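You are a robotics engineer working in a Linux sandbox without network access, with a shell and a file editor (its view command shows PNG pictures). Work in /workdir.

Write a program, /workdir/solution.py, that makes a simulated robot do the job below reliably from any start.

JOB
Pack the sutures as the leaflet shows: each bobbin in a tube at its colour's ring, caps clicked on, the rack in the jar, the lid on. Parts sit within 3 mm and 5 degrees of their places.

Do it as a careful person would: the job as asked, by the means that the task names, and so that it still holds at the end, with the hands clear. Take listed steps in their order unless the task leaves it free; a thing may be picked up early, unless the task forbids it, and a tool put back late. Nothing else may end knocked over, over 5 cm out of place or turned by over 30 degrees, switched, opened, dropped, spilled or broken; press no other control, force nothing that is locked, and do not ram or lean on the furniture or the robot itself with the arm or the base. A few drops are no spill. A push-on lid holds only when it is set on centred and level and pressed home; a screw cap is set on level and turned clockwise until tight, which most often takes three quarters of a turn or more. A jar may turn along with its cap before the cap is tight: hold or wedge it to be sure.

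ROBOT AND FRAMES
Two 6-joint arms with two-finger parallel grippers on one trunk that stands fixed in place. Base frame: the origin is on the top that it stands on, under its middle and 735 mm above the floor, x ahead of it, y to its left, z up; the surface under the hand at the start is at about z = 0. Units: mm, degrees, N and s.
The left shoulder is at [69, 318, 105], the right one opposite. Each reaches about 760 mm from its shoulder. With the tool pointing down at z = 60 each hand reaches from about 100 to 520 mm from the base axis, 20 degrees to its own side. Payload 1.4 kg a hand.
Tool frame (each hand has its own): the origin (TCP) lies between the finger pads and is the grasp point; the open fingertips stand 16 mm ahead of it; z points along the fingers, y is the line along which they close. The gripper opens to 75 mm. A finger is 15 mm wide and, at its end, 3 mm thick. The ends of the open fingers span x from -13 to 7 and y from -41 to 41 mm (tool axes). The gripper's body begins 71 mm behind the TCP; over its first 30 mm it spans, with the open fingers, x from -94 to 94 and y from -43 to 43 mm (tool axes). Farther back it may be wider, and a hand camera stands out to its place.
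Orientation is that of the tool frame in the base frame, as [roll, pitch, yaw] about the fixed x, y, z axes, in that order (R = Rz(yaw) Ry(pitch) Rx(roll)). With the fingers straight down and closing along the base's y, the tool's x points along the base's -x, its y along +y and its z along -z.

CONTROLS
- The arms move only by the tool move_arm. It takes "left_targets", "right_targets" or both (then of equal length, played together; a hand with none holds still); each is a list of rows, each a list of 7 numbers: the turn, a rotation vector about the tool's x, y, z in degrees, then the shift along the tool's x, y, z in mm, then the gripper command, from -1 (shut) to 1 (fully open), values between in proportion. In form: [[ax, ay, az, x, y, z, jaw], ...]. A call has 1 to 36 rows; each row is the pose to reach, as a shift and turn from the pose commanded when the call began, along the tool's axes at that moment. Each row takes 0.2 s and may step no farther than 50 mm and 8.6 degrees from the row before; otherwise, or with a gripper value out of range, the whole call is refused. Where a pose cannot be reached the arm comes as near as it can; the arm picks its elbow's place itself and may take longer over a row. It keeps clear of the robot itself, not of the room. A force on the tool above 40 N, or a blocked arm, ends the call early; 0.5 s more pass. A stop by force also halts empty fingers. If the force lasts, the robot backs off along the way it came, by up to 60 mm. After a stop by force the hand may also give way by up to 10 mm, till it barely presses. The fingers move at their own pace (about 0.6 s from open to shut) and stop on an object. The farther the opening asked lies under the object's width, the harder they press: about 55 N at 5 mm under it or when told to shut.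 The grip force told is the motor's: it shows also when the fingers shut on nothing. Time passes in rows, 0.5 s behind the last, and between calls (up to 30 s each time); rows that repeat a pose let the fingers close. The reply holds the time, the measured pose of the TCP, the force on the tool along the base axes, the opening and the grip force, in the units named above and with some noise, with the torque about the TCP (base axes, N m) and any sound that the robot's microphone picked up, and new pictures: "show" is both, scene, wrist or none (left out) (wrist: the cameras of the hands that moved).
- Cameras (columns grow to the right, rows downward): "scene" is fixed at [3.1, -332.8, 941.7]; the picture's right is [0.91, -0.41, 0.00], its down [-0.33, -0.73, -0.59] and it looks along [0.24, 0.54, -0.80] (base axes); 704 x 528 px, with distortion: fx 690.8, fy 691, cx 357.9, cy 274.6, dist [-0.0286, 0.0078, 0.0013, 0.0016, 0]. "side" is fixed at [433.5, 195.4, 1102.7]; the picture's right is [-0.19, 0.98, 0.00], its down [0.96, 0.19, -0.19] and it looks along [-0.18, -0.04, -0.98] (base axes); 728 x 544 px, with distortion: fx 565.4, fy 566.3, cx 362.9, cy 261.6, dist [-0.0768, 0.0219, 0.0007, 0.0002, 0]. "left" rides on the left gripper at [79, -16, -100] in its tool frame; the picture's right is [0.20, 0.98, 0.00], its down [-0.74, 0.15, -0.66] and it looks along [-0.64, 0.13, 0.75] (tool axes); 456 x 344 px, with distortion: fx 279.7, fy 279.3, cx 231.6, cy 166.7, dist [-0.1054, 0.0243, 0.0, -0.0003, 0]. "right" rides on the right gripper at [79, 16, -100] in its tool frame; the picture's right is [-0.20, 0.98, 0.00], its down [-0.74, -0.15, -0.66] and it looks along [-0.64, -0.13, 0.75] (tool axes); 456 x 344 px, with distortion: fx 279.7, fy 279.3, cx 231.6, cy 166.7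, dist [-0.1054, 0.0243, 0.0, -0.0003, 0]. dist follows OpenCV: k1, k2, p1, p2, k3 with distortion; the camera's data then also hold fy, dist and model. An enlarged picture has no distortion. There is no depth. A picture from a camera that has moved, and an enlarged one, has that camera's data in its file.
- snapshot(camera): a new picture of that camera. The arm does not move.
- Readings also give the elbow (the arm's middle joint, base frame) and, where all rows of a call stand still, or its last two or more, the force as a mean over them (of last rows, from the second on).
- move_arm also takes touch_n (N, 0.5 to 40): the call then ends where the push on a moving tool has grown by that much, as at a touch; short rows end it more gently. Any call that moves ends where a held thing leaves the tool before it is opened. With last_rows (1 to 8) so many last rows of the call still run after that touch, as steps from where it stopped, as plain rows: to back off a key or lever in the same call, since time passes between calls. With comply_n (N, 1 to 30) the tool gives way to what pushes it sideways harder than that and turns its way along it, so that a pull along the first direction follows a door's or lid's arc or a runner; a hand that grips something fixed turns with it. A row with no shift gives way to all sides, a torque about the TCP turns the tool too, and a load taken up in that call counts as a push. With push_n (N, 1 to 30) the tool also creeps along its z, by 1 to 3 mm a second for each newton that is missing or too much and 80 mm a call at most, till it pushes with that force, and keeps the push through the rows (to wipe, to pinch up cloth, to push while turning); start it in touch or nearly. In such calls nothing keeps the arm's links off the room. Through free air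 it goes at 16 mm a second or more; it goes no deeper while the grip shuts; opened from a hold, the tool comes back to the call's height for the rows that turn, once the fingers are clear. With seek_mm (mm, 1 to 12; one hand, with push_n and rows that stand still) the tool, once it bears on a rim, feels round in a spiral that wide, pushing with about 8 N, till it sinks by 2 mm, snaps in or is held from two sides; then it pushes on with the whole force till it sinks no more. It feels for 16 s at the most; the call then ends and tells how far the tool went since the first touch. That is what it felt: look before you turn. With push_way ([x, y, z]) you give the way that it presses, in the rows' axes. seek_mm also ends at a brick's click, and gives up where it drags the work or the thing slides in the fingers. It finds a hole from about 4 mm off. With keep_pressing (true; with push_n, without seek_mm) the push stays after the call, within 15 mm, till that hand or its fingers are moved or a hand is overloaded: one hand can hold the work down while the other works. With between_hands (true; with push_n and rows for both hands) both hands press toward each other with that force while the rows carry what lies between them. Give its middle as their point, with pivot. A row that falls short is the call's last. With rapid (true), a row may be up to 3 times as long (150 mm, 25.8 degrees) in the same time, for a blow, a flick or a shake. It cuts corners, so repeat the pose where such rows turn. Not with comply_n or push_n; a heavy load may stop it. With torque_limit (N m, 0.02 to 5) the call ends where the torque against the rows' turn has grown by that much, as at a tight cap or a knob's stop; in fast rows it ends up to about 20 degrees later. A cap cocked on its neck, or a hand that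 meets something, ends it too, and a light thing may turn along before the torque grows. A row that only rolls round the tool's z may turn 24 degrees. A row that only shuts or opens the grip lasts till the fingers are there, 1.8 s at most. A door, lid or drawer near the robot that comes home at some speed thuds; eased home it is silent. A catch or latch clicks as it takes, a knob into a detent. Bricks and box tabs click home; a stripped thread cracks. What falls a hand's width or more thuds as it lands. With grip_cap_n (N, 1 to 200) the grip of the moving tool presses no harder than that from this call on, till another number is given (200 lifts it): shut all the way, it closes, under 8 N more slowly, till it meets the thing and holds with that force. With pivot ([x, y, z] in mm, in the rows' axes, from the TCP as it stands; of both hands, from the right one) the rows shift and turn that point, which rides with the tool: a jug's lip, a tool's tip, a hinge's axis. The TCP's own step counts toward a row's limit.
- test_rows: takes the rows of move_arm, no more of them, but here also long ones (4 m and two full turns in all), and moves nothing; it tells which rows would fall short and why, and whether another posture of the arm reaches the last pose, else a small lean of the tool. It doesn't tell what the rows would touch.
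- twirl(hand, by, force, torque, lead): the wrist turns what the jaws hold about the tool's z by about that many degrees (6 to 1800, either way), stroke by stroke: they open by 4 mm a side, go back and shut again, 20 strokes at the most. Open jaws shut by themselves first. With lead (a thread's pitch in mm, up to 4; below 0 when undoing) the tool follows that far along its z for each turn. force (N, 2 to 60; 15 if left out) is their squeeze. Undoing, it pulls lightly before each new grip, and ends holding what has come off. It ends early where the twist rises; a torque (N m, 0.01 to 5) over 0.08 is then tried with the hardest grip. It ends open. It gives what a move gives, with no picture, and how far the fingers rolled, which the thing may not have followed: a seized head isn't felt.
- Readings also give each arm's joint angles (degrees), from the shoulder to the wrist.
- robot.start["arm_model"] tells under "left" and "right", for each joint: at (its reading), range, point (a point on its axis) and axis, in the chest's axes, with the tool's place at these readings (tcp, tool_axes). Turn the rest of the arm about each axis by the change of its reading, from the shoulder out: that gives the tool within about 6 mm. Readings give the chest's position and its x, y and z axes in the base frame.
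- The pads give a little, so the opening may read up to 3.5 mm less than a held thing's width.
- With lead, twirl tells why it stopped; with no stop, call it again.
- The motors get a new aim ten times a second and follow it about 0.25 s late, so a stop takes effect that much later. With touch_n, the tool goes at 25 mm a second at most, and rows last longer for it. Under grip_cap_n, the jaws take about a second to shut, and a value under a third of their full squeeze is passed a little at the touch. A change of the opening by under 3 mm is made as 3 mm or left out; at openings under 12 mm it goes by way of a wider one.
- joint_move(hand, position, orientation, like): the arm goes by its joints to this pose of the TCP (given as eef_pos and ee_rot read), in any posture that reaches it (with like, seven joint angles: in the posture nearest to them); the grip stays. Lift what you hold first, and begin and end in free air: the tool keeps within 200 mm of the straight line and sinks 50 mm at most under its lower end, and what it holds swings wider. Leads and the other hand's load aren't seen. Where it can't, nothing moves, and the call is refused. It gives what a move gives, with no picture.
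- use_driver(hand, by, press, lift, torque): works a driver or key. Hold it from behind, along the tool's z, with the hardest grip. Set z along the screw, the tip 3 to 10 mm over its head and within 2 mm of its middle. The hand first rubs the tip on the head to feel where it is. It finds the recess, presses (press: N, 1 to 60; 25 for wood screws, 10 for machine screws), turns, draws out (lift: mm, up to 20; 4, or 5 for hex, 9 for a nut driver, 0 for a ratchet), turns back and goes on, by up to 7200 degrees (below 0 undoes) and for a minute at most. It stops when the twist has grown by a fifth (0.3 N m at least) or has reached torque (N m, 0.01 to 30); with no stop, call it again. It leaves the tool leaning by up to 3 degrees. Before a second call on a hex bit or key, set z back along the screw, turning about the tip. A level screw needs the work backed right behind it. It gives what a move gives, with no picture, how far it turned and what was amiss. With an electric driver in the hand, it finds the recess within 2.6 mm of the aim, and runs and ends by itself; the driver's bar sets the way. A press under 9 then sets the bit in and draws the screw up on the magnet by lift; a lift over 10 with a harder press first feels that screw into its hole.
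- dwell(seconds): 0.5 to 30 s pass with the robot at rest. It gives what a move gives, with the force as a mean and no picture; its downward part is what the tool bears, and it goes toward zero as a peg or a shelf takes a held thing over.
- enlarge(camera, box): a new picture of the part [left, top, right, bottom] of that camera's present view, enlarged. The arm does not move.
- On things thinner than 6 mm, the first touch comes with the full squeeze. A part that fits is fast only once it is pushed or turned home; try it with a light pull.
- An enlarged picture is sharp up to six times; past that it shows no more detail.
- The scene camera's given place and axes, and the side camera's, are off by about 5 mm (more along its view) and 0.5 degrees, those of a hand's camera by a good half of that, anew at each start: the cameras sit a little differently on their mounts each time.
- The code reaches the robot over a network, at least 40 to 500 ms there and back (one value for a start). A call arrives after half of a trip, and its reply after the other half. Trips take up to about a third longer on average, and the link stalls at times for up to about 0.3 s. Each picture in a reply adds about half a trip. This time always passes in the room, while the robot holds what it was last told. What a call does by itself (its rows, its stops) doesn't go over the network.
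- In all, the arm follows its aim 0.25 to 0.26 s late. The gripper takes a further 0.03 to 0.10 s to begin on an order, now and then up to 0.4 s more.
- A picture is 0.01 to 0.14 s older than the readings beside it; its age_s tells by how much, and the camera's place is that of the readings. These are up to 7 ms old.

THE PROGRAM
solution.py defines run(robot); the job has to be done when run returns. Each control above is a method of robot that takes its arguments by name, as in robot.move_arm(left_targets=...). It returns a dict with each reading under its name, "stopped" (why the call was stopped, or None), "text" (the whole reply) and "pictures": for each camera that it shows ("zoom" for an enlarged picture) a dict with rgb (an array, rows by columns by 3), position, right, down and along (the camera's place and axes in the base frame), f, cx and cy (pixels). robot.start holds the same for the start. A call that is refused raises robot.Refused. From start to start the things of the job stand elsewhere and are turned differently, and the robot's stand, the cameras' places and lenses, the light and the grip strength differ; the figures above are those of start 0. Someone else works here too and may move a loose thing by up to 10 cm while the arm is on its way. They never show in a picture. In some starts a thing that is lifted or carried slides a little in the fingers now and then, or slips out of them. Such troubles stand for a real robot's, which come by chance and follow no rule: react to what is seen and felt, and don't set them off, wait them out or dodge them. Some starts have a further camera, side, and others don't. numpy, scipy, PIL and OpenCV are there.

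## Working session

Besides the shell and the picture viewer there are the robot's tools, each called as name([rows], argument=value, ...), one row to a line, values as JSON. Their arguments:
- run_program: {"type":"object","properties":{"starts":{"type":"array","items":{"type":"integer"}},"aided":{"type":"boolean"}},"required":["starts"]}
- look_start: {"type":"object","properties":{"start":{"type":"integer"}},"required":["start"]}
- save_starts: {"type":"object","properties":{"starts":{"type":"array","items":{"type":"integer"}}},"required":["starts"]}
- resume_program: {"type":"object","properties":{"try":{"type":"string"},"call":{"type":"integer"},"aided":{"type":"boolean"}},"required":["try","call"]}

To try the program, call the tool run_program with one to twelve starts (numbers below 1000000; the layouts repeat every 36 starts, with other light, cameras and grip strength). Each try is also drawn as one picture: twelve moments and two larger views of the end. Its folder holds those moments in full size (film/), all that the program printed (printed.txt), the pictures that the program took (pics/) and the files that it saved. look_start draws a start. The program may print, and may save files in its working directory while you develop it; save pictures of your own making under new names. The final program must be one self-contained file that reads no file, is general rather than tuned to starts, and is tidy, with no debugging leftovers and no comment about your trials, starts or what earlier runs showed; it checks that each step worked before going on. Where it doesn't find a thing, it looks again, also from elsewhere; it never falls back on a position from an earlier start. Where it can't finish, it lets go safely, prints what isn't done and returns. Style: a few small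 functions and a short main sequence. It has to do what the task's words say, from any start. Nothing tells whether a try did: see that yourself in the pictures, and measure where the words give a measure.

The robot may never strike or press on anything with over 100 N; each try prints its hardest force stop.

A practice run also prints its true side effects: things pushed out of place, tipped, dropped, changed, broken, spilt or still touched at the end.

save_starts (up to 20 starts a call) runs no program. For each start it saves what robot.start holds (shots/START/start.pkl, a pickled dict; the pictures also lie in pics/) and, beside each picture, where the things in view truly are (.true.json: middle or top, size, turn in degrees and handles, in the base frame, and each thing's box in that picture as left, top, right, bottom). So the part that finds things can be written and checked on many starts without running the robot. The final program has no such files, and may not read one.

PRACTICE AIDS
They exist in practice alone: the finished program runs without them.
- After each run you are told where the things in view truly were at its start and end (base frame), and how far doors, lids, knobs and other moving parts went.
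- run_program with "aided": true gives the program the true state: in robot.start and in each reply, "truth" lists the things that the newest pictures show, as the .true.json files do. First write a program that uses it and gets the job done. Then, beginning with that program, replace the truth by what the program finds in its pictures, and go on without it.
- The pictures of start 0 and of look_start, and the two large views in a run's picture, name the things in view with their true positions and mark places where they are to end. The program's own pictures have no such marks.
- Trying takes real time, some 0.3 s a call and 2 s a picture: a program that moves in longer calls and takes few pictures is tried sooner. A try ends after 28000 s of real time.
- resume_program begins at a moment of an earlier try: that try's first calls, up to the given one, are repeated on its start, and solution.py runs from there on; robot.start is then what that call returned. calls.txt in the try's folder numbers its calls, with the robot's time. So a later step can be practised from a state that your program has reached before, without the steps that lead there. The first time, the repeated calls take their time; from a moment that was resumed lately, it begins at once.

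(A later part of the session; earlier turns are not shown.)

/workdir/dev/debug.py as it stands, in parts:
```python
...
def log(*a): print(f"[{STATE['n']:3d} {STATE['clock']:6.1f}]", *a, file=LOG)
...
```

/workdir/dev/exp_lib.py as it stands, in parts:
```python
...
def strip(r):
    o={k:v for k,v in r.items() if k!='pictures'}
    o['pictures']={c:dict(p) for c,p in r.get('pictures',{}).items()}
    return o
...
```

run_program(starts=[50,54,102,96,65,134,99,37,40,71,47,52], aided=true)

```text
start 50: the program ran to its end; ended at 1279 s after 721 calls; force stops 0; side effects: none; picture: runs/020_start50/film.png
truly, at the start (base frame, mm): tube rack middle [375.0, -89.0, 59.0], turned -1.0 degrees; suture tube middle [295.0, 150.0, 41.0], turned 49.0 degrees; suture bobbin middle [176.0, -133.0, 35.0], turned 16.0 degrees; suture tube middle [325.0, 124.0, 41.0], turned 49.0 degrees; suture bobbin middle [142.0, -18.0, 35.0], turned 16.0 degrees; suture tube middle [355.0, 97.0, 41.0], turned 49.0 degrees; suture bobbin middle [198.0, -210.0, 35.0], turned 16.0 degrees; suture tube middle [386.0, 71.0, 41.0], turned 49.0 degrees; suture bobbin middle [153.0, -57.0, 35.0], turned 16.0 degrees; suture tube middle [416.0, 45.0, 41.0], turned 49.0 degrees; suture bobbin middle [187.0, -172.0, 35.0], turned 16.0 degrees; suture tube middle [446.0, 18.0, 41.0], turned 49.0 degrees; suture bobbin middle [165.0, -95.0, 35.0], turned 16.0 degrees; soaking jar middle [718.0, -307.0, 67.0], turned -98.0 degrees; steel lid middle [552.0, -169.0, 19.0], turned 46.0 degrees; tube cap middle [441.0, -299.0, 12.0], turned 48.0 degrees
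truly, at the end (base frame, mm): tube rack middle [263.0, -27.0, 64.0], turned -92.0 degrees; suture tube middle [278.0, -55.0, 45.0], turned 99.0 degrees; suture bobbin middle [232.0, -26.0, 43.0], turned -27.0 degrees; suture tube middle [248.0, 0.0, 45.0], turned -53.0 degrees; suture bobbin middle [246.0, -54.0, 43.0], turned 12.0 degrees; suture tube middle [232.0, -26.0, 45.0], turned -31.0 degrees; suture tube middle [295.0, -28.0, 45.0], turned -133.0 degrees; suture bobbin middle [295.0, -27.0, 43.0], turned 33.0 degrees; suture tube middle [247.0, -54.0, 45.0], turned 24.0 degrees; suture bobbin middle [280.0, 1.0, 43.0], turned 25.0 degrees; suture tube middle [281.0, 0.0, 45.0], turned -81.0 degrees; suture bobbin middle [247.0, 0.0, 43.0], turned -38.0 degrees; soaking jar middle [262.0, -28.0, 67.0], turned -94.0 degrees; steel lid middle [262.0, -28.0, 145.0], turned 77.0 degrees; tube cap middle [295.0, -28.0, 78.0], turned 18.0 degrees; tube cap middle [232.0, -26.0, 78.0], turned 69.0 degrees

start 54: the program ran to its end; ended at 1180 s after 673 calls; force stops 0; side effects: none; picture: runs/020_start54/film.png
truly, at the start (base frame, mm): tube rack middle [291.0, 237.0, 59.0], turned -90.0 degrees; suture tube middle [406.0, 562.0, 41.0], turned 11.0 degrees; suture bobbin middle [245.0, 409.0, 35.0], turned 18.0 degrees; suture tube middle [413.0, 523.0, 41.0], turned 11.0 degrees; suture bobbin middle [209.0, 524.0, 35.0], turned 18.0 degrees; suture tube middle [421.0, 484.0, 41.0], turned 11.0 degrees; suture bobbin middle [270.0, 333.0, 35.0], turned 18.0 degrees; suture tube middle [428.0, 444.0, 41.0], turned 11.0 degrees; suture bobbin middle [221.0, 485.0, 35.0], turned 18.0 degrees; suture tube middle [436.0,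 405.0, 41.0], turned 11.0 degrees; suture bobbin middle [258.0, 371.0, 35.0], turned 18.0 degrees; suture tube middle [444.0, 366.0, 41.0], turned 11.0 degrees; suture bobbin middle [233.0, 447.0, 35.0], turned 18.0 degrees; soaking jar middle [530.0, -114.0, 67.0], turned 12.0 degrees; steel lid middle [365.0, 70.0, 19.0], turned -12.0 degrees; tube cap middle [177.0, 86.0, 12.0], turned -6.0 degrees
truly, at the end (base frame, mm): tube rack middle [528.0, -114.0, 64.0], turned -141.0 degrees; suture tube middle [508.0, -89.0, 45.0], turned -50.0 degrees; suture bobbin middle [508.0, -89.0, 43.0], turned -88.0 degrees; suture tube middle [539.0, -84.0, 45.0], turned -109.0 degrees; suture bobbin middle [498.0, -119.0, 43.0], turned -104.0 degrees; suture tube middle [497.0, -119.0, 45.0], turned -28.0 degrees; suture bobbin middle [518.0, -144.0, 43.0], turned -7.0 degrees; suture tube middle [559.0, -109.0, 45.0], turned -130.0 degrees; suture bobbin middle [548.0, -139.0, 43.0], turned -39.0 degrees; suture tube middle [517.0, -143.0, 45.0], turned -90.0 degrees; suture bobbin middle [560.0, -110.0, 43.0], turned -83.0 degrees; suture tube middle [549.0, -139.0, 45.0], turned -21.0 degrees; suture bobbin middle [539.0, -85.0, 43.0], turned -94.0 degrees; soaking jar middle [529.0, -114.0, 67.0], turned 12.0 degrees; steel lid middle [530.0, -113.0, 145.0], turned -42.0 degrees; tube cap middle [508.0, -89.0, 78.0], turned -125.0 degrees

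start 102: the program ran to its end; ended at 1264 s after 797 calls; force stops 0; side effects: none; picture: runs/020_start102/film.png
truly, at the start (base frame, mm): tube rack middle [303.0, -112.0, 59.0], turned 130.0 degrees; suture tube middle [276.0, 103.0, 41.0], turned 47.0 degrees; suture bobbin middle [202.0, -185.0, 35.0], turned 32.0 degrees; suture tube middle [305.0, 76.0, 41.0], turned 47.0 degrees; suture bobbin middle [138.0, -84.0, 35.0], turned 32.0 degrees; suture tube middle [335.0, 48.0, 41.0], turned 47.0 degrees; suture bobbin middle [245.0, -253.0, 35.0], turned 32.0 degrees; suture tube middle [364.0, 21.0, 41.0], turned 47.0 degrees; suture bobbin middle [159.0, -118.0, 35.0], turned 32.0 degrees; suture tube middle [393.0, -6.0, 41.0], turned 47.0 degrees; suture bobbin middle [224.0, -219.0, 35.0], turned 32.0 degrees; suture tube middle [422.0, -34.0, 41.0], turned 47.0 degrees; suture bobbin middle [181.0, -151.0, 35.0], turned 32.0 degrees; soaking jar middle [628.0, -289.0, 67.0], turned -75.0 degrees; steel lid middle [504.0, -162.0, 19.0], turned -165.0 degrees; tube cap middle [342.0, -320.0, 12.0], turned 56.0 degrees
truly, at the end (base frame, mm): tube rack middle [258.0, -74.0, 64.0], turned 152.0 degrees; suture tube middle [275.0, -101.0, 45.0], turned 102.0 degrees; suture bobbin middle [273.0, -46.0, 43.0], turned 43.0 degrees; suture tube middle [227.0, -75.0, 45.0], turned 19.0 degrees; suture bobbin middle [242.0, -48.0, 43.0], turned 0.0 degrees; suture tube middle [273.0, -46.0, 45.0], turned 27.0 degrees; suture tube middle [290.0, -73.0, 45.0], turned -33.0 degrees; suture bobbin middle [243.0, -102.0, 43.0], turned 56.0 degrees; suture tube middle [242.0, -48.0, 45.0], turned 79.0 degrees; suture tube middle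 [243.0, -102.0, 45.0], turned 33.0 degrees; suture bobbin middle [290.0, -73.0, 43.0], turned 102.0 degrees; soaking jar middle [259.0, -75.0, 67.0], turned -69.0 degrees; steel lid middle [259.0, -76.0, 145.0], turned -135.0 degrees; tube cap middle [242.0, -48.0, 78.0], turned 32.0 degrees; tube cap middle [290.0, -73.0, 78.0], turned 36.0 degrees; tube cap middle [243.0, -102.0, 78.0], turned 103.0 degrees

start 96: the program ran to its end; ended at 1286 s after 831 calls; force stops 0; side effects: none; picture: runs/020_start96/film.png
truly, at the start (base frame, mm): tube rack middle [356.0, -237.0, 59.0], turned -45.0 degrees; suture tube middle [229.0, 90.0, 41.0], turned 27.0 degrees; suture bobbin middle [161.0, -194.0, 35.0], turned 29.0 degrees; suture tube middle [247.0, 55.0, 41.0], turned 27.0 degrees; suture bobbin middle [103.0, -89.0, 35.0], turned 29.0 degrees; suture tube middle [265.0, 19.0, 41.0], turned 27.0 degrees; suture bobbin middle [200.0, -264.0, 35.0], turned 29.0 degrees; suture tube middle [283.0, -17.0, 41.0], turned 27.0 degrees; suture bobbin middle [122.0, -124.0, 35.0], turned 29.0 degrees; suture tube middle [301.0, -53.0, 41.0], turned 27.0 degrees; suture bobbin middle [180.0, -229.0, 35.0], turned 29.0 degrees; suture tube middle [319.0, -88.0, 41.0], turned 27.0 degrees; suture bobbin middle [141.0, -159.0, 35.0], turned 29.0 degrees; soaking jar middle [583.0, -330.0, 67.0], turned 28.0 degrees; steel lid middle [466.0, -120.0, 19.0], turned 137.0 degrees; tube cap middle [362.0, -422.0, 12.0], turned 65.0 degrees
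truly, at the end (base frame, mm): tube rack middle [480.0, -289.0, 64.0], turned -55.0 degrees; suture tube middle [452.0, -276.0, 45.0], turned -6.0 degrees; suture bobbin middle [455.0, -307.0, 43.0], turned 41.0 degrees; suture tube middle [454.0, -307.0, 45.0], turned -25.0 degrees; suture bobbin middle [478.0, -258.0, 43.0], turned -15.0 degrees; suture tube middle [483.0, -320.0, 45.0], turned 64.0 degrees; suture tube middle [507.0, -271.0, 45.0], turned -13.0 degrees; suture bobbin middle [506.0, -272.0, 43.0], turned 1.0 degrees; suture tube middle [478.0, -258.0, 45.0], turned 53.0 degrees; suture bobbin middle [483.0, -321.0, 43.0], turned 50.0 degrees; suture tube middle [509.0, -303.0, 45.0], turned -63.0 degrees; suture bobbin middle [452.0, -276.0, 43.0], turned -22.0 degrees; soaking jar middle [481.0, -289.0, 67.0], turned 33.0 degrees; steel lid middle [481.0, -288.0, 145.0], turned 117.0 degrees; tube cap middle [507.0, -271.0, 78.0], turned 164.0 degrees; tube cap middle [509.0, -303.0, 78.0], turned 115.0 degrees

start 65: the program ran to its end; ended at 1236 s after 681 calls; force stops 0; side effects: none; picture: runs/020_start65/film.png
truly, at the start (base frame, mm): tube rack middle [304.0, 237.0, 59.0], turned 108.0 degrees; suture tube middle [424.0, 533.0, 41.0], turned -13.0 degrees; suture bobbin middle [174.0, 377.0, 35.0], turned -9.0 degrees; suture tube middle [415.0, 494.0, 41.0], turned -13.0 degrees; suture bobbin middle [193.0, 495.0, 35.0], turned -9.0 degrees; suture tube middle [406.0, 455.0, 41.0], turned -13.0 degrees; suture bobbin middle [161.0, 298.0, 35.0], turned -9.0 degrees; suture tube middle [397.0, 416.0, 41.0], turned -13.0 degrees; suture bobbin middle [186.0, 455.0, 35.0], turned -9.0 degrees;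 suture tube middle [388.0, 377.0, 41.0], turned -13.0 degrees; suture bobbin middle [167.0, 337.0, 35.0], turned -9.0 degrees; suture tube middle [379.0, 338.0, 41.0], turned -13.0 degrees; suture bobbin middle [180.0, 416.0, 35.0], turned -9.0 degrees; soaking jar middle [517.0, -80.0, 67.0], turned 59.0 degrees; steel lid middle [402.0, 70.0, 19.0], turned -6.0 degrees; tube cap middle [203.0, 79.0, 12.0], turned -12.0 degrees
truly, at the end (base frame, mm): tube rack middle [516.0, -80.0, 64.0], turned 69.0 degrees; suture tube middle [511.0, -49.0, 45.0], turned -130.0 degrees; suture bobbin middle [546.0, -92.0, 43.0], turned -153.0 degrees; suture tube middle [493.0, -101.0, 45.0], turned -42.0 degrees; suture bobbin middle [541.0, -60.0, 43.0], turned -134.0 degrees; suture tube middle [541.0, -61.0, 45.0], turned -119.0 degrees; suture bobbin middle [511.0, -49.0, 43.0], turned -25.0 degrees; suture tube middle [488.0, -70.0, 45.0], turned -72.0 degrees; suture bobbin middle [488.0, -69.0, 43.0], turned -117.0 degrees; suture tube middle [546.0, -92.0, 45.0], turned 9.0 degrees; suture bobbin middle [492.0, -100.0, 43.0], turned -88.0 degrees; suture tube middle [521.0, -112.0, 45.0], turned -74.0 degrees; suture bobbin middle [521.0, -113.0, 43.0], turned -119.0 degrees; soaking jar middle [517.0, -80.0, 67.0], turned 59.0 degrees; steel lid middle [517.0, -80.0, 145.0], turned -26.0 degrees; tube cap middle [541.0, -61.0, 78.0], turned 40.0 degrees

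start 134: the program ran to its end; ended at 1401 s after 726 calls; force stops 0; side effects: none; picture: runs/020_start134/film.png
truly, at the start (base frame, mm): tube rack middle [320.0, -229.0, 59.0], turned -31.0 degrees; suture tube middle [267.0, 112.0, 41.0], turned 46.0 degrees; suture bobbin middle [160.0, -148.0, 35.0], turned 76.0 degrees; suture tube middle [295.0, 85.0, 41.0], turned 46.0 degrees; suture bobbin middle [44.0, -119.0, 35.0], turned 76.0 degrees; suture tube middle [324.0, 57.0, 41.0], turned 46.0 degrees; suture bobbin middle [238.0, -168.0, 35.0], turned 76.0 degrees; suture tube middle [353.0, 29.0, 41.0], turned 46.0 degrees; suture bobbin middle [83.0, -128.0, 35.0], turned 76.0 degrees; suture tube middle [382.0, 2.0, 41.0], turned 46.0 degrees; suture bobbin middle [199.0, -158.0, 35.0], turned 76.0 degrees; suture tube middle [411.0, -26.0, 41.0], turned 46.0 degrees; suture bobbin middle [121.0, -138.0, 35.0], turned 76.0 degrees; soaking jar middle [726.0, -405.0, 67.0], turned -140.0 degrees; steel lid middle [574.0, -264.0, 19.0], turned -158.0 degrees; tube cap middle [382.0, -381.0, 12.0], turned 24.0 degrees
truly, at the end (base frame, mm): tube rack middle [399.0, -124.0, 64.0], turned -10.0 degrees; suture tube middle [393.0, -155.0, 45.0], turned 45.0 degrees; suture bobbin middle [393.0, -155.0, 43.0], turned 110.0 degrees; suture tube middle [370.0, -135.0, 45.0], turned 38.0 degrees; suture bobbin middle [424.0, -143.0, 43.0], turned 57.0 degrees; suture tube middle [376.0, -103.0, 45.0], turned -24.0 degrees; suture bobbin middle [430.0, -113.0, 43.0], turned 54.0 degrees; suture tube middle [429.0, -113.0, 45.0], turned -22.0 degrees; suture bobbin middle [405.0, -92.0, 43.0], turned 65.0 degrees; suture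 tube middle [405.0, -92.0, 45.0], turned 50.0 degrees; suture bobbin middle [376.0, -104.0, 43.0], turned 120.0 degrees; suture tube middle [424.0, -144.0, 45.0], turned 106.0 degrees; suture bobbin middle [370.0, -134.0, 43.0], turned 46.0 degrees; soaking jar middle [399.0, -124.0, 67.0], turned -147.0 degrees; steel lid middle [398.0, -124.0, 145.0], turned -128.0 degrees; tube cap middle [424.0, -144.0, 78.0], turned 34.0 degrees

start 99: the program ran to its end; ended at 1244 s after 677 calls; force stops 0; side effects: none; picture: runs/020_start99/film.png
truly, at the start (base frame, mm): tube rack middle [360.0, -103.0, 59.0], turned -63.0 degrees; suture tube middle [280.0, 119.0, 41.0], turned 53.0 degrees; suture bobbin middle [221.0, -105.0, 35.0], turned 45.0 degrees; suture tube middle [312.0, 95.0, 41.0], turned 53.0 degrees; suture bobbin middle [136.0, -20.0, 35.0], turned 45.0 degrees; suture tube middle [344.0, 71.0, 41.0], turned 53.0 degrees; suture bobbin middle [277.0, -161.0, 35.0], turned 45.0 degrees; suture tube middle [377.0, 47.0, 41.0], turned 53.0 degrees; suture bobbin middle [164.0, -48.0, 35.0], turned 45.0 degrees; suture tube middle [409.0, 23.0, 41.0], turned 53.0 degrees; suture bobbin middle [249.0, -133.0, 35.0], turned 45.0 degrees; suture tube middle [441.0, 0.0, 41.0], turned 53.0 degrees; suture bobbin middle [193.0, -76.0, 35.0], turned 45.0 degrees; soaking jar middle [637.0, -258.0, 67.0], turned 163.0 degrees; steel lid middle [535.0, -143.0, 19.0], turned 53.0 degrees; tube cap middle [360.0, -325.0, 12.0], turned 33.0 degrees
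truly, at the end (base frame, mm): tube rack middle [545.0, -290.0, 64.0], turned -95.0 degrees; suture tube middle [559.0, -318.0, 45.0], turned 72.0 degrees; suture bobbin middle [513.0, -288.0, 43.0], turned 2.0 degrees; suture tube middle [563.0, -264.0, 45.0], turned -88.0 degrees; suture bobbin middle [527.0, -317.0, 43.0], turned 13.0 degrees; suture tube middle [577.0, -292.0, 45.0], turned -34.0 degrees; suture bobbin middle [560.0, -318.0, 43.0], turned 44.0 degrees; suture tube middle [532.0, -261.0, 45.0], turned -42.0 degrees; suture bobbin middle [576.0, -293.0, 43.0], turned -50.0 degrees; suture tube middle [513.0, -287.0, 45.0], turned 19.0 degrees; suture bobbin middle [564.0, -264.0, 43.0], turned -23.0 degrees; suture tube middle [527.0, -316.0, 45.0], turned -1.0 degrees; suture bobbin middle [532.0, -262.0, 43.0], turned -61.0 degrees; soaking jar middle [545.0, -290.0, 67.0], turned 171.0 degrees; steel lid middle [545.0, -289.0, 145.0], turned 33.0 degrees; tube cap middle [563.0, -264.0, 78.0], turned 49.0 degrees

start 37: the program ran to its end; ended at 1236 s after 690 calls; force stops 0; side effects: none; picture: runs/020_start37/film.png
truly, at the start (base frame, mm): tube rack middle [374.0, 206.0, 59.0], turned 83.0 degrees; suture tube middle [363.0, 577.0, 41.0], turned 10.0 degrees; suture bobbin middle [224.0, 439.0, 35.0], turned -3.0 degrees; suture tube middle [370.0, 538.0, 41.0], turned 10.0 degrees; suture bobbin middle [230.0, 558.0, 35.0], turned -3.0 degrees; suture tube middle [378.0, 498.0, 41.0], turned 10.0 degrees; suture bobbin middle [220.0, 359.0, 35.0], turned -3.0 degrees; suture tube middle [385.0, 459.0, 41.0], turned 10.0 degrees; suture bobbin middle [228.0, 518.0, 35.0], turned -3.0 degrees; suture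 tube middle [392.0, 420.0, 41.0], turned 10.0 degrees; suture bobbin middle [222.0, 399.0, 35.0], turned -3.0 degrees; suture tube middle [399.0, 380.0, 41.0], turned 10.0 degrees; suture bobbin middle [226.0, 479.0, 35.0], turned -3.0 degrees; soaking jar middle [474.0, -119.0, 67.0], turned 72.0 degrees; steel lid middle [413.0, 34.0, 19.0], turned 12.0 degrees; tube cap middle [144.0, 91.0, 12.0], turned 6.0 degrees
truly, at the end (base frame, mm): tube rack middle [474.0, -118.0, 64.0], turned 57.0 degrees; suture tube middle [448.0, -101.0, 45.0], turned -87.0 degrees; suture bobbin middle [501.0, -135.0, 43.0], turned 169.0 degrees; suture tube middle [476.0, -87.0, 45.0], turned -108.0 degrees; suture bobbin middle [502.0, -104.0, 43.0], turned -126.0 degrees; suture tube middle [447.0, -132.0, 45.0], turned -38.0 degrees; suture bobbin middle [475.0, -86.0, 43.0], turned -124.0 degrees; suture tube middle [472.0, -150.0, 45.0], turned -56.0 degrees; suture bobbin middle [447.0, -100.0, 43.0], turned -99.0 degrees; suture tube middle [501.0, -135.0, 45.0], turned 4.0 degrees; suture bobbin middle [446.0, -132.0, 43.0], turned -113.0 degrees; suture tube middle [502.0, -104.0, 45.0], turned -117.0 degrees; suture bobbin middle [472.0, -150.0, 43.0], turned -69.0 degrees; soaking jar middle [476.0, -118.0, 67.0], turned 72.0 degrees; steel lid middle [475.0, -118.0, 145.0], turned -8.0 degrees; tube cap middle [501.0, -135.0, 78.0], turned -2.0 degrees

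start 40: the program ran to its end; ended at 1178 s after 681 calls; force stops 0; side effects: none; picture: runs/020_start40/film.png
truly, at the start (base frame, mm): tube rack middle [281.0, 276.0, 59.0], turned -22.0 degrees; suture tube middle [416.0, 499.0, 41.0], turned 11.0 degrees; suture bobbin middle [163.0, 375.0, 35.0], turned 8.0 degrees; suture tube middle [424.0, 460.0, 41.0], turned 11.0 degrees; suture bobbin middle [146.0, 494.0, 35.0], turned 8.0 degrees; suture tube middle [431.0, 421.0, 41.0], turned 11.0 degrees; suture bobbin middle [175.0, 296.0, 35.0], turned 8.0 degrees; suture tube middle [438.0, 381.0, 41.0], turned 11.0 degrees; suture bobbin middle [152.0, 454.0, 35.0], turned 8.0 degrees; suture tube middle [446.0, 342.0, 41.0], turned 11.0 degrees; suture bobbin middle [169.0, 336.0, 35.0], turned 8.0 degrees; suture tube middle [453.0, 303.0, 41.0], turned 11.0 degrees; suture bobbin middle [158.0, 415.0, 35.0], turned 8.0 degrees; soaking jar middle [435.0, -167.0, 67.0], turned 13.0 degrees; steel lid middle [400.0, 97.0, 19.0], turned 2.0 degrees; tube cap middle [213.0, 49.0, 12.0], turned -5.0 degrees
truly, at the end (base frame, mm): tube rack middle [435.0, -167.0, 64.0], turned -62.0 degrees; suture tube middle [437.0, -136.0, 45.0], turned -103.0 degrees; suture bobbin middle [407.0, -181.0, 43.0], turned -113.0 degrees; suture tube middle [408.0, -181.0, 45.0], turned -8.0 degrees; suture bobbin middle [435.0, -198.0, 43.0], turned -83.0 degrees; suture tube middle [463.0, -153.0, 45.0], turned -112.0 degrees; suture bobbin middle [463.0, -183.0, 43.0], turned -22.0 degrees; suture tube middle [463.0, -184.0, 45.0], turned 0.0 degrees; suture bobbin middle [463.0, -153.0, 43.0], turned -127.0 degrees; suture tube middle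 [435.0, -198.0, 45.0], turned -62.0 degrees; suture bobbin middle [437.0, -136.0, 43.0], turned -35.0 degrees; suture tube middle [409.0, -150.0, 45.0], turned -8.0 degrees; suture bobbin middle [409.0, -149.0, 43.0], turned -122.0 degrees; soaking jar middle [435.0, -167.0, 67.0], turned 13.0 degrees; steel lid middle [435.0, -169.0, 145.0], turned -31.0 degrees; tube cap middle [463.0, -153.0, 78.0], turned 36.0 degrees

start 71: the program ran to its end; ended at 1180 s after 681 calls; force stops 0; side effects: none; picture: runs/020_start71/film.png
truly, at the start (base frame, mm): tube rack middle [295.0, 226.0, 59.0], turned -92.0 degrees; suture tube middle [385.0, 512.0, 41.0], turned 7.0 degrees; suture bobbin middle [241.0, 402.0, 35.0], turned 23.0 degrees; suture tube middle [390.0, 473.0, 41.0], turned 7.0 degrees; suture bobbin middle [194.0, 513.0, 35.0], turned 23.0 degrees; suture tube middle [396.0, 433.0, 41.0], turned 7.0 degrees; suture bobbin middle [273.0, 329.0, 35.0], turned 23.0 degrees; suture tube middle [401.0, 393.0, 41.0], turned 7.0 degrees; suture bobbin middle [210.0, 476.0, 35.0], turned 23.0 degrees; suture tube middle [406.0, 354.0, 41.0], turned 7.0 degrees; suture bobbin middle [257.0, 366.0, 35.0], turned 23.0 degrees; suture tube middle [411.0, 314.0, 41.0], turned 7.0 degrees; suture bobbin middle [226.0, 439.0, 35.0], turned 23.0 degrees; soaking jar middle [417.0, -172.0, 67.0], turned -8.0 degrees; steel lid middle [423.0, 85.0, 19.0], turned -3.0 degrees; tube cap middle [249.0, 88.0, 12.0], turned -17.0 degrees
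truly, at the end (base frame, mm): tube rack middle [417.0, -172.0, 64.0], turned -144.0 degrees; suture tube middle [398.0, -146.0, 45.0], turned -46.0 degrees; suture bobbin middle [397.0, -146.0, 43.0], turned -91.0 degrees; suture tube middle [430.0, -143.0, 45.0], turned -126.0 degrees; suture bobbin middle [386.0, -175.0, 43.0], turned -107.0 degrees; suture tube middle [386.0, -176.0, 45.0], turned -32.0 degrees; suture bobbin middle [404.0, -202.0, 43.0], turned -38.0 degrees; suture tube middle [404.0, -202.0, 45.0], turned -83.0 degrees; suture bobbin middle [435.0, -198.0, 43.0], turned -38.0 degrees; suture tube middle [436.0, -198.0, 45.0], turned -23.0 degrees; suture bobbin middle [449.0, -170.0, 43.0], turned -102.0 degrees; suture tube middle [448.0, -170.0, 45.0], turned -145.0 degrees; suture bobbin middle [429.0, -143.0, 43.0], turned -87.0 degrees; soaking jar middle [417.0, -172.0, 67.0], turned -8.0 degrees; steel lid middle [418.0, -173.0, 145.0], turned -36.0 degrees; tube cap middle [448.0, -170.0, 78.0], turned -8.0 degrees

start 47: the program ran to its end; ended at 1314 s after 683 calls; force stops 0; side effects: none; picture: runs/020_start47/film.png
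truly, at the start (base frame, mm): tube rack middle [202.0, 181.0, 59.0], turned 107.0 degrees; suture tube middle [341.0, 488.0, 41.0], turned -8.0 degrees; suture bobbin middle [215.0, 367.0, 35.0], turned 8.0 degrees; suture tube middle [335.0, 448.0, 41.0], turned -8.0 degrees; suture bobbin middle [198.0, 486.0, 35.0], turned 8.0 degrees; suture tube middle [330.0, 409.0, 41.0], turned -8.0 degrees; suture bobbin middle [226.0, 288.0, 35.0], turned 8.0 degrees; suture tube middle [324.0, 369.0, 41.0], turned -8.0 degrees; suture bobbin middle [204.0, 447.0, 35.0], turned 8.0 degrees; suture tube middle [319.0, 330.0, 41.0], turned -8.0 degrees; suture bobbin middle [220.0, 328.0, 35.0], turned 8.0 degrees; suture tube middle [313.0, 290.0, 41.0], turned -8.0 degrees; suture bobbin middle [209.0, 407.0, 35.0], turned 8.0 degrees; soaking jar middle [465.0, -167.0, 67.0], turned -134.0 degrees; steel lid middle [368.0, 46.0, 19.0], turned -2.0 degrees; tube cap middle [184.0, 29.0, 12.0], turned -11.0 degrees
truly, at the end (base frame, mm): tube rack middle [464.0, -166.0, 64.0], turned 57.0 degrees; suture tube middle [437.0, -181.0, 45.0], turned 171.0 degrees; suture bobbin middle [491.0, -183.0, 43.0], turned -162.0 degrees; suture tube middle [462.0, -198.0, 45.0], turned -117.0 degrees; suture bobbin middle [493.0, -152.0, 43.0], turned -91.0 degrees; suture tube middle [493.0, -152.0, 45.0], turned -159.0 degrees; suture bobbin middle [465.0, -135.0, 43.0], turned -79.0 degrees; suture tube middle [438.0, -150.0, 45.0], turned -97.0 degrees; suture bobbin middle [438.0, -149.0, 43.0], turned -112.0 degrees; suture tube middle [466.0, -135.0, 45.0], turned -94.0 degrees; suture bobbin middle [437.0, -181.0, 43.0], turned -74.0 degrees; suture tube middle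 [490.0, -184.0, 45.0], turned 3.0 degrees; suture bobbin middle [462.0, -198.0, 43.0], turned -132.0 degrees; soaking jar middle [465.0, -167.0, 67.0], turned -134.0 degrees; steel lid middle [465.0, -168.0, 145.0], turned -34.0 degrees; tube cap middle [466.0, -135.0, 78.0], turned -31.0 degrees

start 52: the program ran to its end; ended at 1210 s after 666 calls; force stops 0; side effects: none; picture: runs/020_start52/film.png
truly, at the start (base frame, mm): tube rack middle [261.0, 110.0, 59.0], turned 32.0 degrees; suture tube middle [408.0, 469.0, 41.0], turned -10.0 degrees; suture bobbin middle [205.0, 319.0, 35.0], turned -7.0 degrees; suture tube middle [402.0, 429.0, 41.0], turned -10.0 degrees; suture bobbin middle [220.0, 438.0, 35.0], turned -7.0 degrees; suture tube middle [395.0, 390.0, 41.0], turned -10.0 degrees; suture bobbin middle [195.0, 240.0, 35.0], turned -7.0 degrees; suture tube middle [388.0, 350.0, 41.0], turned -10.0 degrees; suture bobbin middle [215.0, 398.0, 35.0], turned -7.0 degrees; suture tube middle [382.0, 311.0, 41.0], turned -10.0 degrees; suture bobbin middle [200.0, 279.0, 35.0], turned -7.0 degrees; suture tube middle [375.0, 271.0, 41.0], turned -10.0 degrees; suture bobbin middle [210.0, 359.0, 35.0], turned -7.0 degrees; soaking jar middle [465.0, -212.0, 67.0], turned 167.0 degrees; steel lid middle [434.0, 100.0, 19.0], turned 17.0 degrees; tube cap middle [176.0, -63.0, 12.0], turned 16.0 degrees
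truly, at the end (base frame, mm): tube rack middle [465.0, -212.0, 64.0], turned -27.0 degrees; suture tube middle [480.0, -183.0, 45.0], turned -89.0 degrees; suture bobbin middle [452.0, -241.0, 43.0], turned -139.0 degrees; suture tube middle [496.0, -210.0, 45.0], turned -179.0 degrees; suture tube middle [448.0, -186.0, 45.0], turned -117.0 degrees; suture bobbin middle [496.0, -210.0, 43.0], turned -105.0 degrees; suture tube middle [452.0, -240.0, 45.0], turned -87.0 degrees; suture tube middle [434.0, -214.0, 45.0], turned -150.0 degrees; suture bobbin middle [448.0, -185.0, 43.0], turned -162.0 degrees; suture tube middle [482.0, -238.0, 45.0], turned -32.0 degrees; suture bobbin middle [434.0, -214.0, 43.0], turned -140.0 degrees; soaking jar middle [465.0, -212.0, 67.0], turned 167.0 degrees; steel lid middle [465.0, -211.0, 145.0], turned -22.0 degrees; tube cap middle [482.0, -238.0, 78.0], turned -14.0 degrees; tube cap middle [434.0, -214.0, 78.0], turned -55.0 degrees; tube cap middle [496.0, -210.0, 78.0], turned -84.0 degrees
```

```bash
cd /workdir; for d in runs/020_start*; do echo "== $d $(cat $d/printed.txt | head -3)"; grep -h "RECOVER\|to spot\|SEATED\|COLOUR COSTS\|SITS lid" $d/log.txt | cut -c1-170; done
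```

```text
== runs/020_start102 
[115  350.3] COLOUR COSTS [[0.25, 2.200000047683716], [0.800000011920929, 1.100000023841858], [0.23999999463558197, 1.4600000381469727], [0.3700000047683716, 0.9200000166
[564  903.1] RECOVER the cap is not where it was
[645 1025.5] MOVE right full rack to spot cost 0.01 tilt 20 az 30 30 drop 0
[670 1062.8] MOVE right jar to spot cost 0.38 tilt 40 az 20 20 drop 0
[725 1154.1] SEATED full rack [2.58 1.82 0.  ]
[725 1154.1] RECOVER the full rack does not sit right
[764 1208.6] SEATED full rack [-0.47  0.48  0.  ]
[795 1253.8] SITS lid [ -0.2    0.   125.51] [-0.19 -0.18]
== runs/020_start134 
[122  421.4] COLOUR COSTS [[0.33000001311302185, 1.6399999856948853], [0.4000000059604645, 1.0399999618530273], [0.20999999344348907, 2.1600000858306885], [0.150000005960
[635 1224.9] MOVE right jar to spot cost 1.66 tilt 65 az 10 10 drop 0
[693 1338.6] SEATED full rack [0.7  0.04 0.  ]
[724 1390.8] SITS lid [ -0.64   0.03 125.83] [-0.16 -0.15]
== runs/020_start37 
[138  424.7] COLOUR COSTS [[0.12999999523162842, 1.9199999570846558], [0.07000000029802322, 1.3799999952316284], [0.25999999046325684, 2.0399999618530273], [0.10000000149
[614 1136.7] SEATED full rack [2.73 0.88 0.  ]
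[614 1136.7] RECOVER the full rack does not sit right
[664 1187.2] SEATED full rack [-1.57  0.25  0.  ]
[688 1226.4] SITS lid [  0.75  -1.2  125.62] [-0.14  0.25]
== runs/020_start40 
[140  424.5] COLOUR COSTS [[0.4000000059604645, 1.7100000381469727], [0.1899999976158142, 1.350000023841858], [0.23000000417232513, 1.940000057220459], [0.280000001192092
[615 1081.1] SEATED full rack [ 1.63 -1.41  0.  ]
[615 1081.1] RECOVER the full rack does not sit right
[654 1128.3] SEATED full rack [0.61 0.56 0.  ]
[679 1168.7] SITS lid [ -0.04  -1.02 126.37] [-0.12  0.21]
== runs/020_start47 
[141  456.2] COLOUR COSTS [[0.20999999344348907, 1.9299999475479126], [0.23999999463558197, 1.4600000381469727], [0.25, 2.109999895095825], [0.2199999988079071, 0.9900000
[617 1214.9] SEATED full rack [0.92 1.7  0.  ]
[617 1214.9] RECOVER the full rack does not sit right
[657 1262.1] SEATED full rack [-1.09  0.8   0.  ]
[681 1304.6] SITS lid [ -0.69  -0.17 125.64] [-0.1   0.27]
== runs/020_start50 
[140  458.2] COLOUR COSTS [[0.49000000953674316, 1.590000033378601], [0.8999999761581421, 1.0800000429153442], [0.27000001072883606, 2.0399999618530273], [0.1800000071525
[276  635.0] MOVE right rack to spot cost 0.86 tilt 25 az 90 -20 drop 0
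[639 1133.7] MOVE right jar to spot cost 1.36 tilt 60 az 20 20 drop 0
[687 1222.6] SEATED full rack [1.09 1.27 0.  ]
[719 1268.6] SITS lid [ -0.14  -0.04 125.31] [-0.07  0.01]
== runs/020_start52 
[146  450.4] COLOUR COSTS [[0.25999999046325684, 2.119999885559082], [0.36000001430511475, 1.0700000524520874], [0.3100000023841858, 1.5499999523162842], [0.1299999952316
[636 1156.5] SEATED full rack [0.27 0.42 0.  ]
[664 1201.3] SITS lid [  0.49   0.63 125.56] [-0.05  0.12]
== runs/020_start54 
[142  429.4] COLOUR COSTS [[0.23999999463558197, 1.809999942779541], [0.1599999964237213, 1.399999976158142], [0.15000000596046448, 1.4800000190734863], [0.09000000357627
[169  471.7] RECOVER the block of tubes is not where it was
[617 1099.7] SEATED full rack [2.15 2.23 0.  ]
[617 1099.7] RECOVER the full rack does not sit right
[645 1128.9] SEATED full rack [-1.26  0.53  0.  ]
[671 1170.5] SITS lid [  0.66   0.04 126.58] [-0.2   0.15]
== runs/020_start65 
[161  481.8] COLOUR COSTS [[0.029999999329447746, 1.7899999618530273], [0.10999999940395355, 1.3600000143051147], [0.10999999940395355, 1.559999942779541], [0.05999999865
[623 1154.7] SEATED full rack [-1.97  1.01  0.  ]
[623 1154.7] RECOVER the full rack does not sit right
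[654 1185.8] SEATED full rack [-0.66 -0.61  0.  ]
[679 1225.9] SITS lid [ -0.13   0.06 126.06] [-0.06  0.08]
== runs/020_start71 
[142  425.9] COLOUR COSTS [[0.30000001192092896, 1.7999999523162842], [0.17000000178813934, 1.3799999952316284], [0.1599999964237213, 2.1600000858306885], [0.119999997317
[462  845.8] RECOVER the cap is not where it was
[630 1095.5] SEATED full rack [2.33 1.93 0.  ]
[630 1095.5] RECOVER the full rack does not sit right
[655 1131.2] SEATED full rack [-0.57 -0.07  0.  ]
[679 1170.8] SITS lid [  0.62   0.02 125.72] [0.03 0.04]
== runs/020_start96 
[119  366.1] COLOUR COSTS [[0.8899999856948853, 1.2999999523162842], [0.9300000071525574, 1.3799999952316284], [0.12999999523162842, 2.059999942779541], [0.41999998688697
[452  773.9] RECOVER the bobbin does not go in
[455  779.2] MOVE right bobbin to spot cost 0.11 tilt 25 az 180 30 drop 0
[525  857.6] RECOVER the cap is not where it was
[704 1100.8] MOVE right jar to spot cost 0.19 tilt 35 az 360 0 drop 0
[760 1186.1] SEATED full rack [1.34 1.65 0.  ]
[760 1186.1] RECOVER the full rack does not sit right
[800 1236.0] SEATED full rack [-0.62 -0.    0.  ]
[829 1277.8] SITS lid [ -0.1   -0.   125.66] [-0.35 -0.11]
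== runs/020_start99 
[118  388.6] COLOUR COSTS [[0.3100000023841858, 2.0199999809265137], [0.20999999344348907, 1.3200000524520874], [0.28999999165534973, 1.7300000190734863], [0.109999999403
[557 1039.9] MOVE right jar to spot cost 0.4 tilt 40 az 20 20 drop 0
[559 1045.1] RECOVER the jar is not where it was
[567 1060.6] MOVE right jar to spot cost 0.13 tilt 30 az 10 10 drop 0
[619 1155.0] SEATED full rack [ 2.89 -1.25  0.  ]
[619 1155.0] RECOVER the full rack does not sit right
[649 1190.8] SEATED full rack [ 0.07 -0.07  0.  ]
[675 1234.5] SITS lid [  0.75   0.24 125.64] [-0.05  0.06]
```

```bash
cd /workdir && ls runs/020_start50 runs/020_start50/film | head -40; head -c 900 shots/50/pics/000_scene.true.json
```

```text
runs/020_start50:
calls.txt
film
film.png
log.txt
pics
printed.txt
solution.py
state.pkl

runs/020_start50/film:
00_0s.png
01_54s.png
02_83s.png
03_128s.png
04_195s.png
05_245s.png
06_416s.png
07_519s.png
08_715s.png
09_980s.png
10_1091s.png
11_1279s.png
{"time_s": 0.0, "things": [{"name": "tube rack", "centre": [375.0, -89.0, 59.0], "size": [94.0, 94.0, 118.0], "yaw": -1.0, "tilt": 0, "foot_top_z": [0.0, 118.0], "box": [287, 280, 349, 353]}, {"name": "suture tube", "centre": [295.0, 150.0, 41.0], "size": [17.0, 17.0, 72.0], "yaw": 49.0, "tilt": 0, "foot_top_z": [5.0, 77.0], "box": [156, 386, 178, 413]}, {"name": "suture bobbin", "centre": [176.0, -133.0, 35.0], "size": [12.0, 12.0, 60.0], "yaw": 16.0, "tilt": 0, "foot_top_z": [5.0, 65.0], "box": [383, 411, 394, 431]}, {"name": "suture tube", "centre": [325.0, 124.0, 41.0], "size": [17.0, 17.0, 72.0], "yaw": 49.0, "tilt": 0, "foot_top_z": [5.0, 77.0], "box": [172, 361, 193, 389]}, {"name": "suture bobbin", "centre": [142.0, -18.0, 35.0], "size": [12.0, 12.0, 60.0], "yaw": 16.0, "tilt": 0, "foot_top_z":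 [5.0, 65.0], "box": [308, 459, 319, 477]}, {"name": "suture tube", "centre": [355.0, 9
```

```bash
cd /workdir/dev && cat > x10.py <<'E'
import glob,ast,numpy as np,itertools,cv2
P=np.array(list(itertools.permutations(range(6))))
rows=[];res=[]
for d in sorted(glob.glob('../runs/0[12][0-9]_start*')):
    try: L=[ast.literal_eval(l.split('COLOURS')[1].strip()) for l in open(d+'/log.txt') if 'COLOURS' in l]
    except Exception: continue
    if len(L)<2: continue
    def n(c):
        c=np.array(c,float);c-=.85*c.mean(1,keepdims=True);c-=c.mean(0);return c/c.std()
    C=np.linalg.norm(n(L[0])[:,None]-n(L[1]),axis=2)**2
    tot=C[np.arange(6),P].sum(1);o=np.argsort(tot)
    res.append((tot[o[1]]-tot[o[0]],tot[o[0]],d[8:],np.array(L[0]),np.array(L[1])[P[o[0]]],P[o[0]]!=P[o[1]]))
res.sort(key=lambda r:r[0])
print(len(res))
for r in res[:10]: print(round(r[0],2),round(r[1],2),r[2],r[3][r[5]].astype(int).tolist(),r[4][r[5]].astype(int).tolist())
print('worst totals',[(round(r[1],2),r[2]) for r in sorted(res,key=lambda r:-r[1])[:6]])
ims=[]
for r in res[:12]:
    k=np.argsort(r[3]@[1,-.3,-.7])
    im=(np.stack([r[3][k],r[4][k]])**2/128).clip(0,255).astype(np.uint8)[...,::-1]
    im=cv2.resize(im,(300,100),interpolation=cv2.INTER_NEAREST);im=cv2.copyMakeBorder(im,20,5,5,5,cv2.BORDER_CONSTANT,value=(255,255,255))
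    cv2.putText(im,r[2],(5,14),0,.45,(0,0,0));ims.append(im)
cv2.imwrite('../view/a.png',np.vstack([np.hstack(ims[i:i+4]) for i in (0,4,8)]))
E
python x10.py; sed -n '/^\[43[0-9] .*MOVE/,/^\[46[0-9] /p' ../runs/020_start96/log.txt | cut -c1-220 | head -70
```

```text
62
0.1 2.44 019_start60 [[125, 102, 113], [98, 81, 65]] [[146, 100, 109], [115, 103, 102]]
1.01 2.58 019_start66 [[161, 123, 130], [128, 103, 84]] [[150, 108, 115], [122, 111, 110]]
1.22 2.15 020_start50 [[157, 117, 118], [123, 98, 75]] [[161, 119, 121], [136, 125, 121]]
1.24 2.32 019_start50 [[155, 114, 116], [125, 100, 76]] [[166, 124, 126], [134, 123, 120]]
1.6 1.47 020_start102 [[159, 122, 130], [115, 92, 75]] [[164, 117, 126], [118, 104, 103]]
1.73 2.97 020_start96 [[170, 154, 166], [123, 102, 84]] [[151, 146, 153], [158, 133, 145]]
1.81 0.89 016_start14 [[136, 92, 92], [108, 84, 64]] [[147, 95, 95], [127, 110, 103]]
1.88 0.42 019_start35 [[84, 80, 79], [100, 81, 64]] [[112, 113, 120], [147, 128, 126]]
1.88 0.33 017_start15 [[69, 68, 69], [104, 85, 67]] [[107, 108, 113], [130, 120, 117]]
1.9 0.3 020_start47 [[66, 66, 69], [97, 79, 65]] [[110, 112, 119], [121, 112, 112]]
worst totals [(np.float64(2.97), '020_start96'), (np.float64(2.58), '019_start66'), (np.float64(2.44), '019_start60'), (np.float64(2.32), '019_start50'), (np.float64(2.15), '020_start50'), (np.float64(1.84), '018_start22')]
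```

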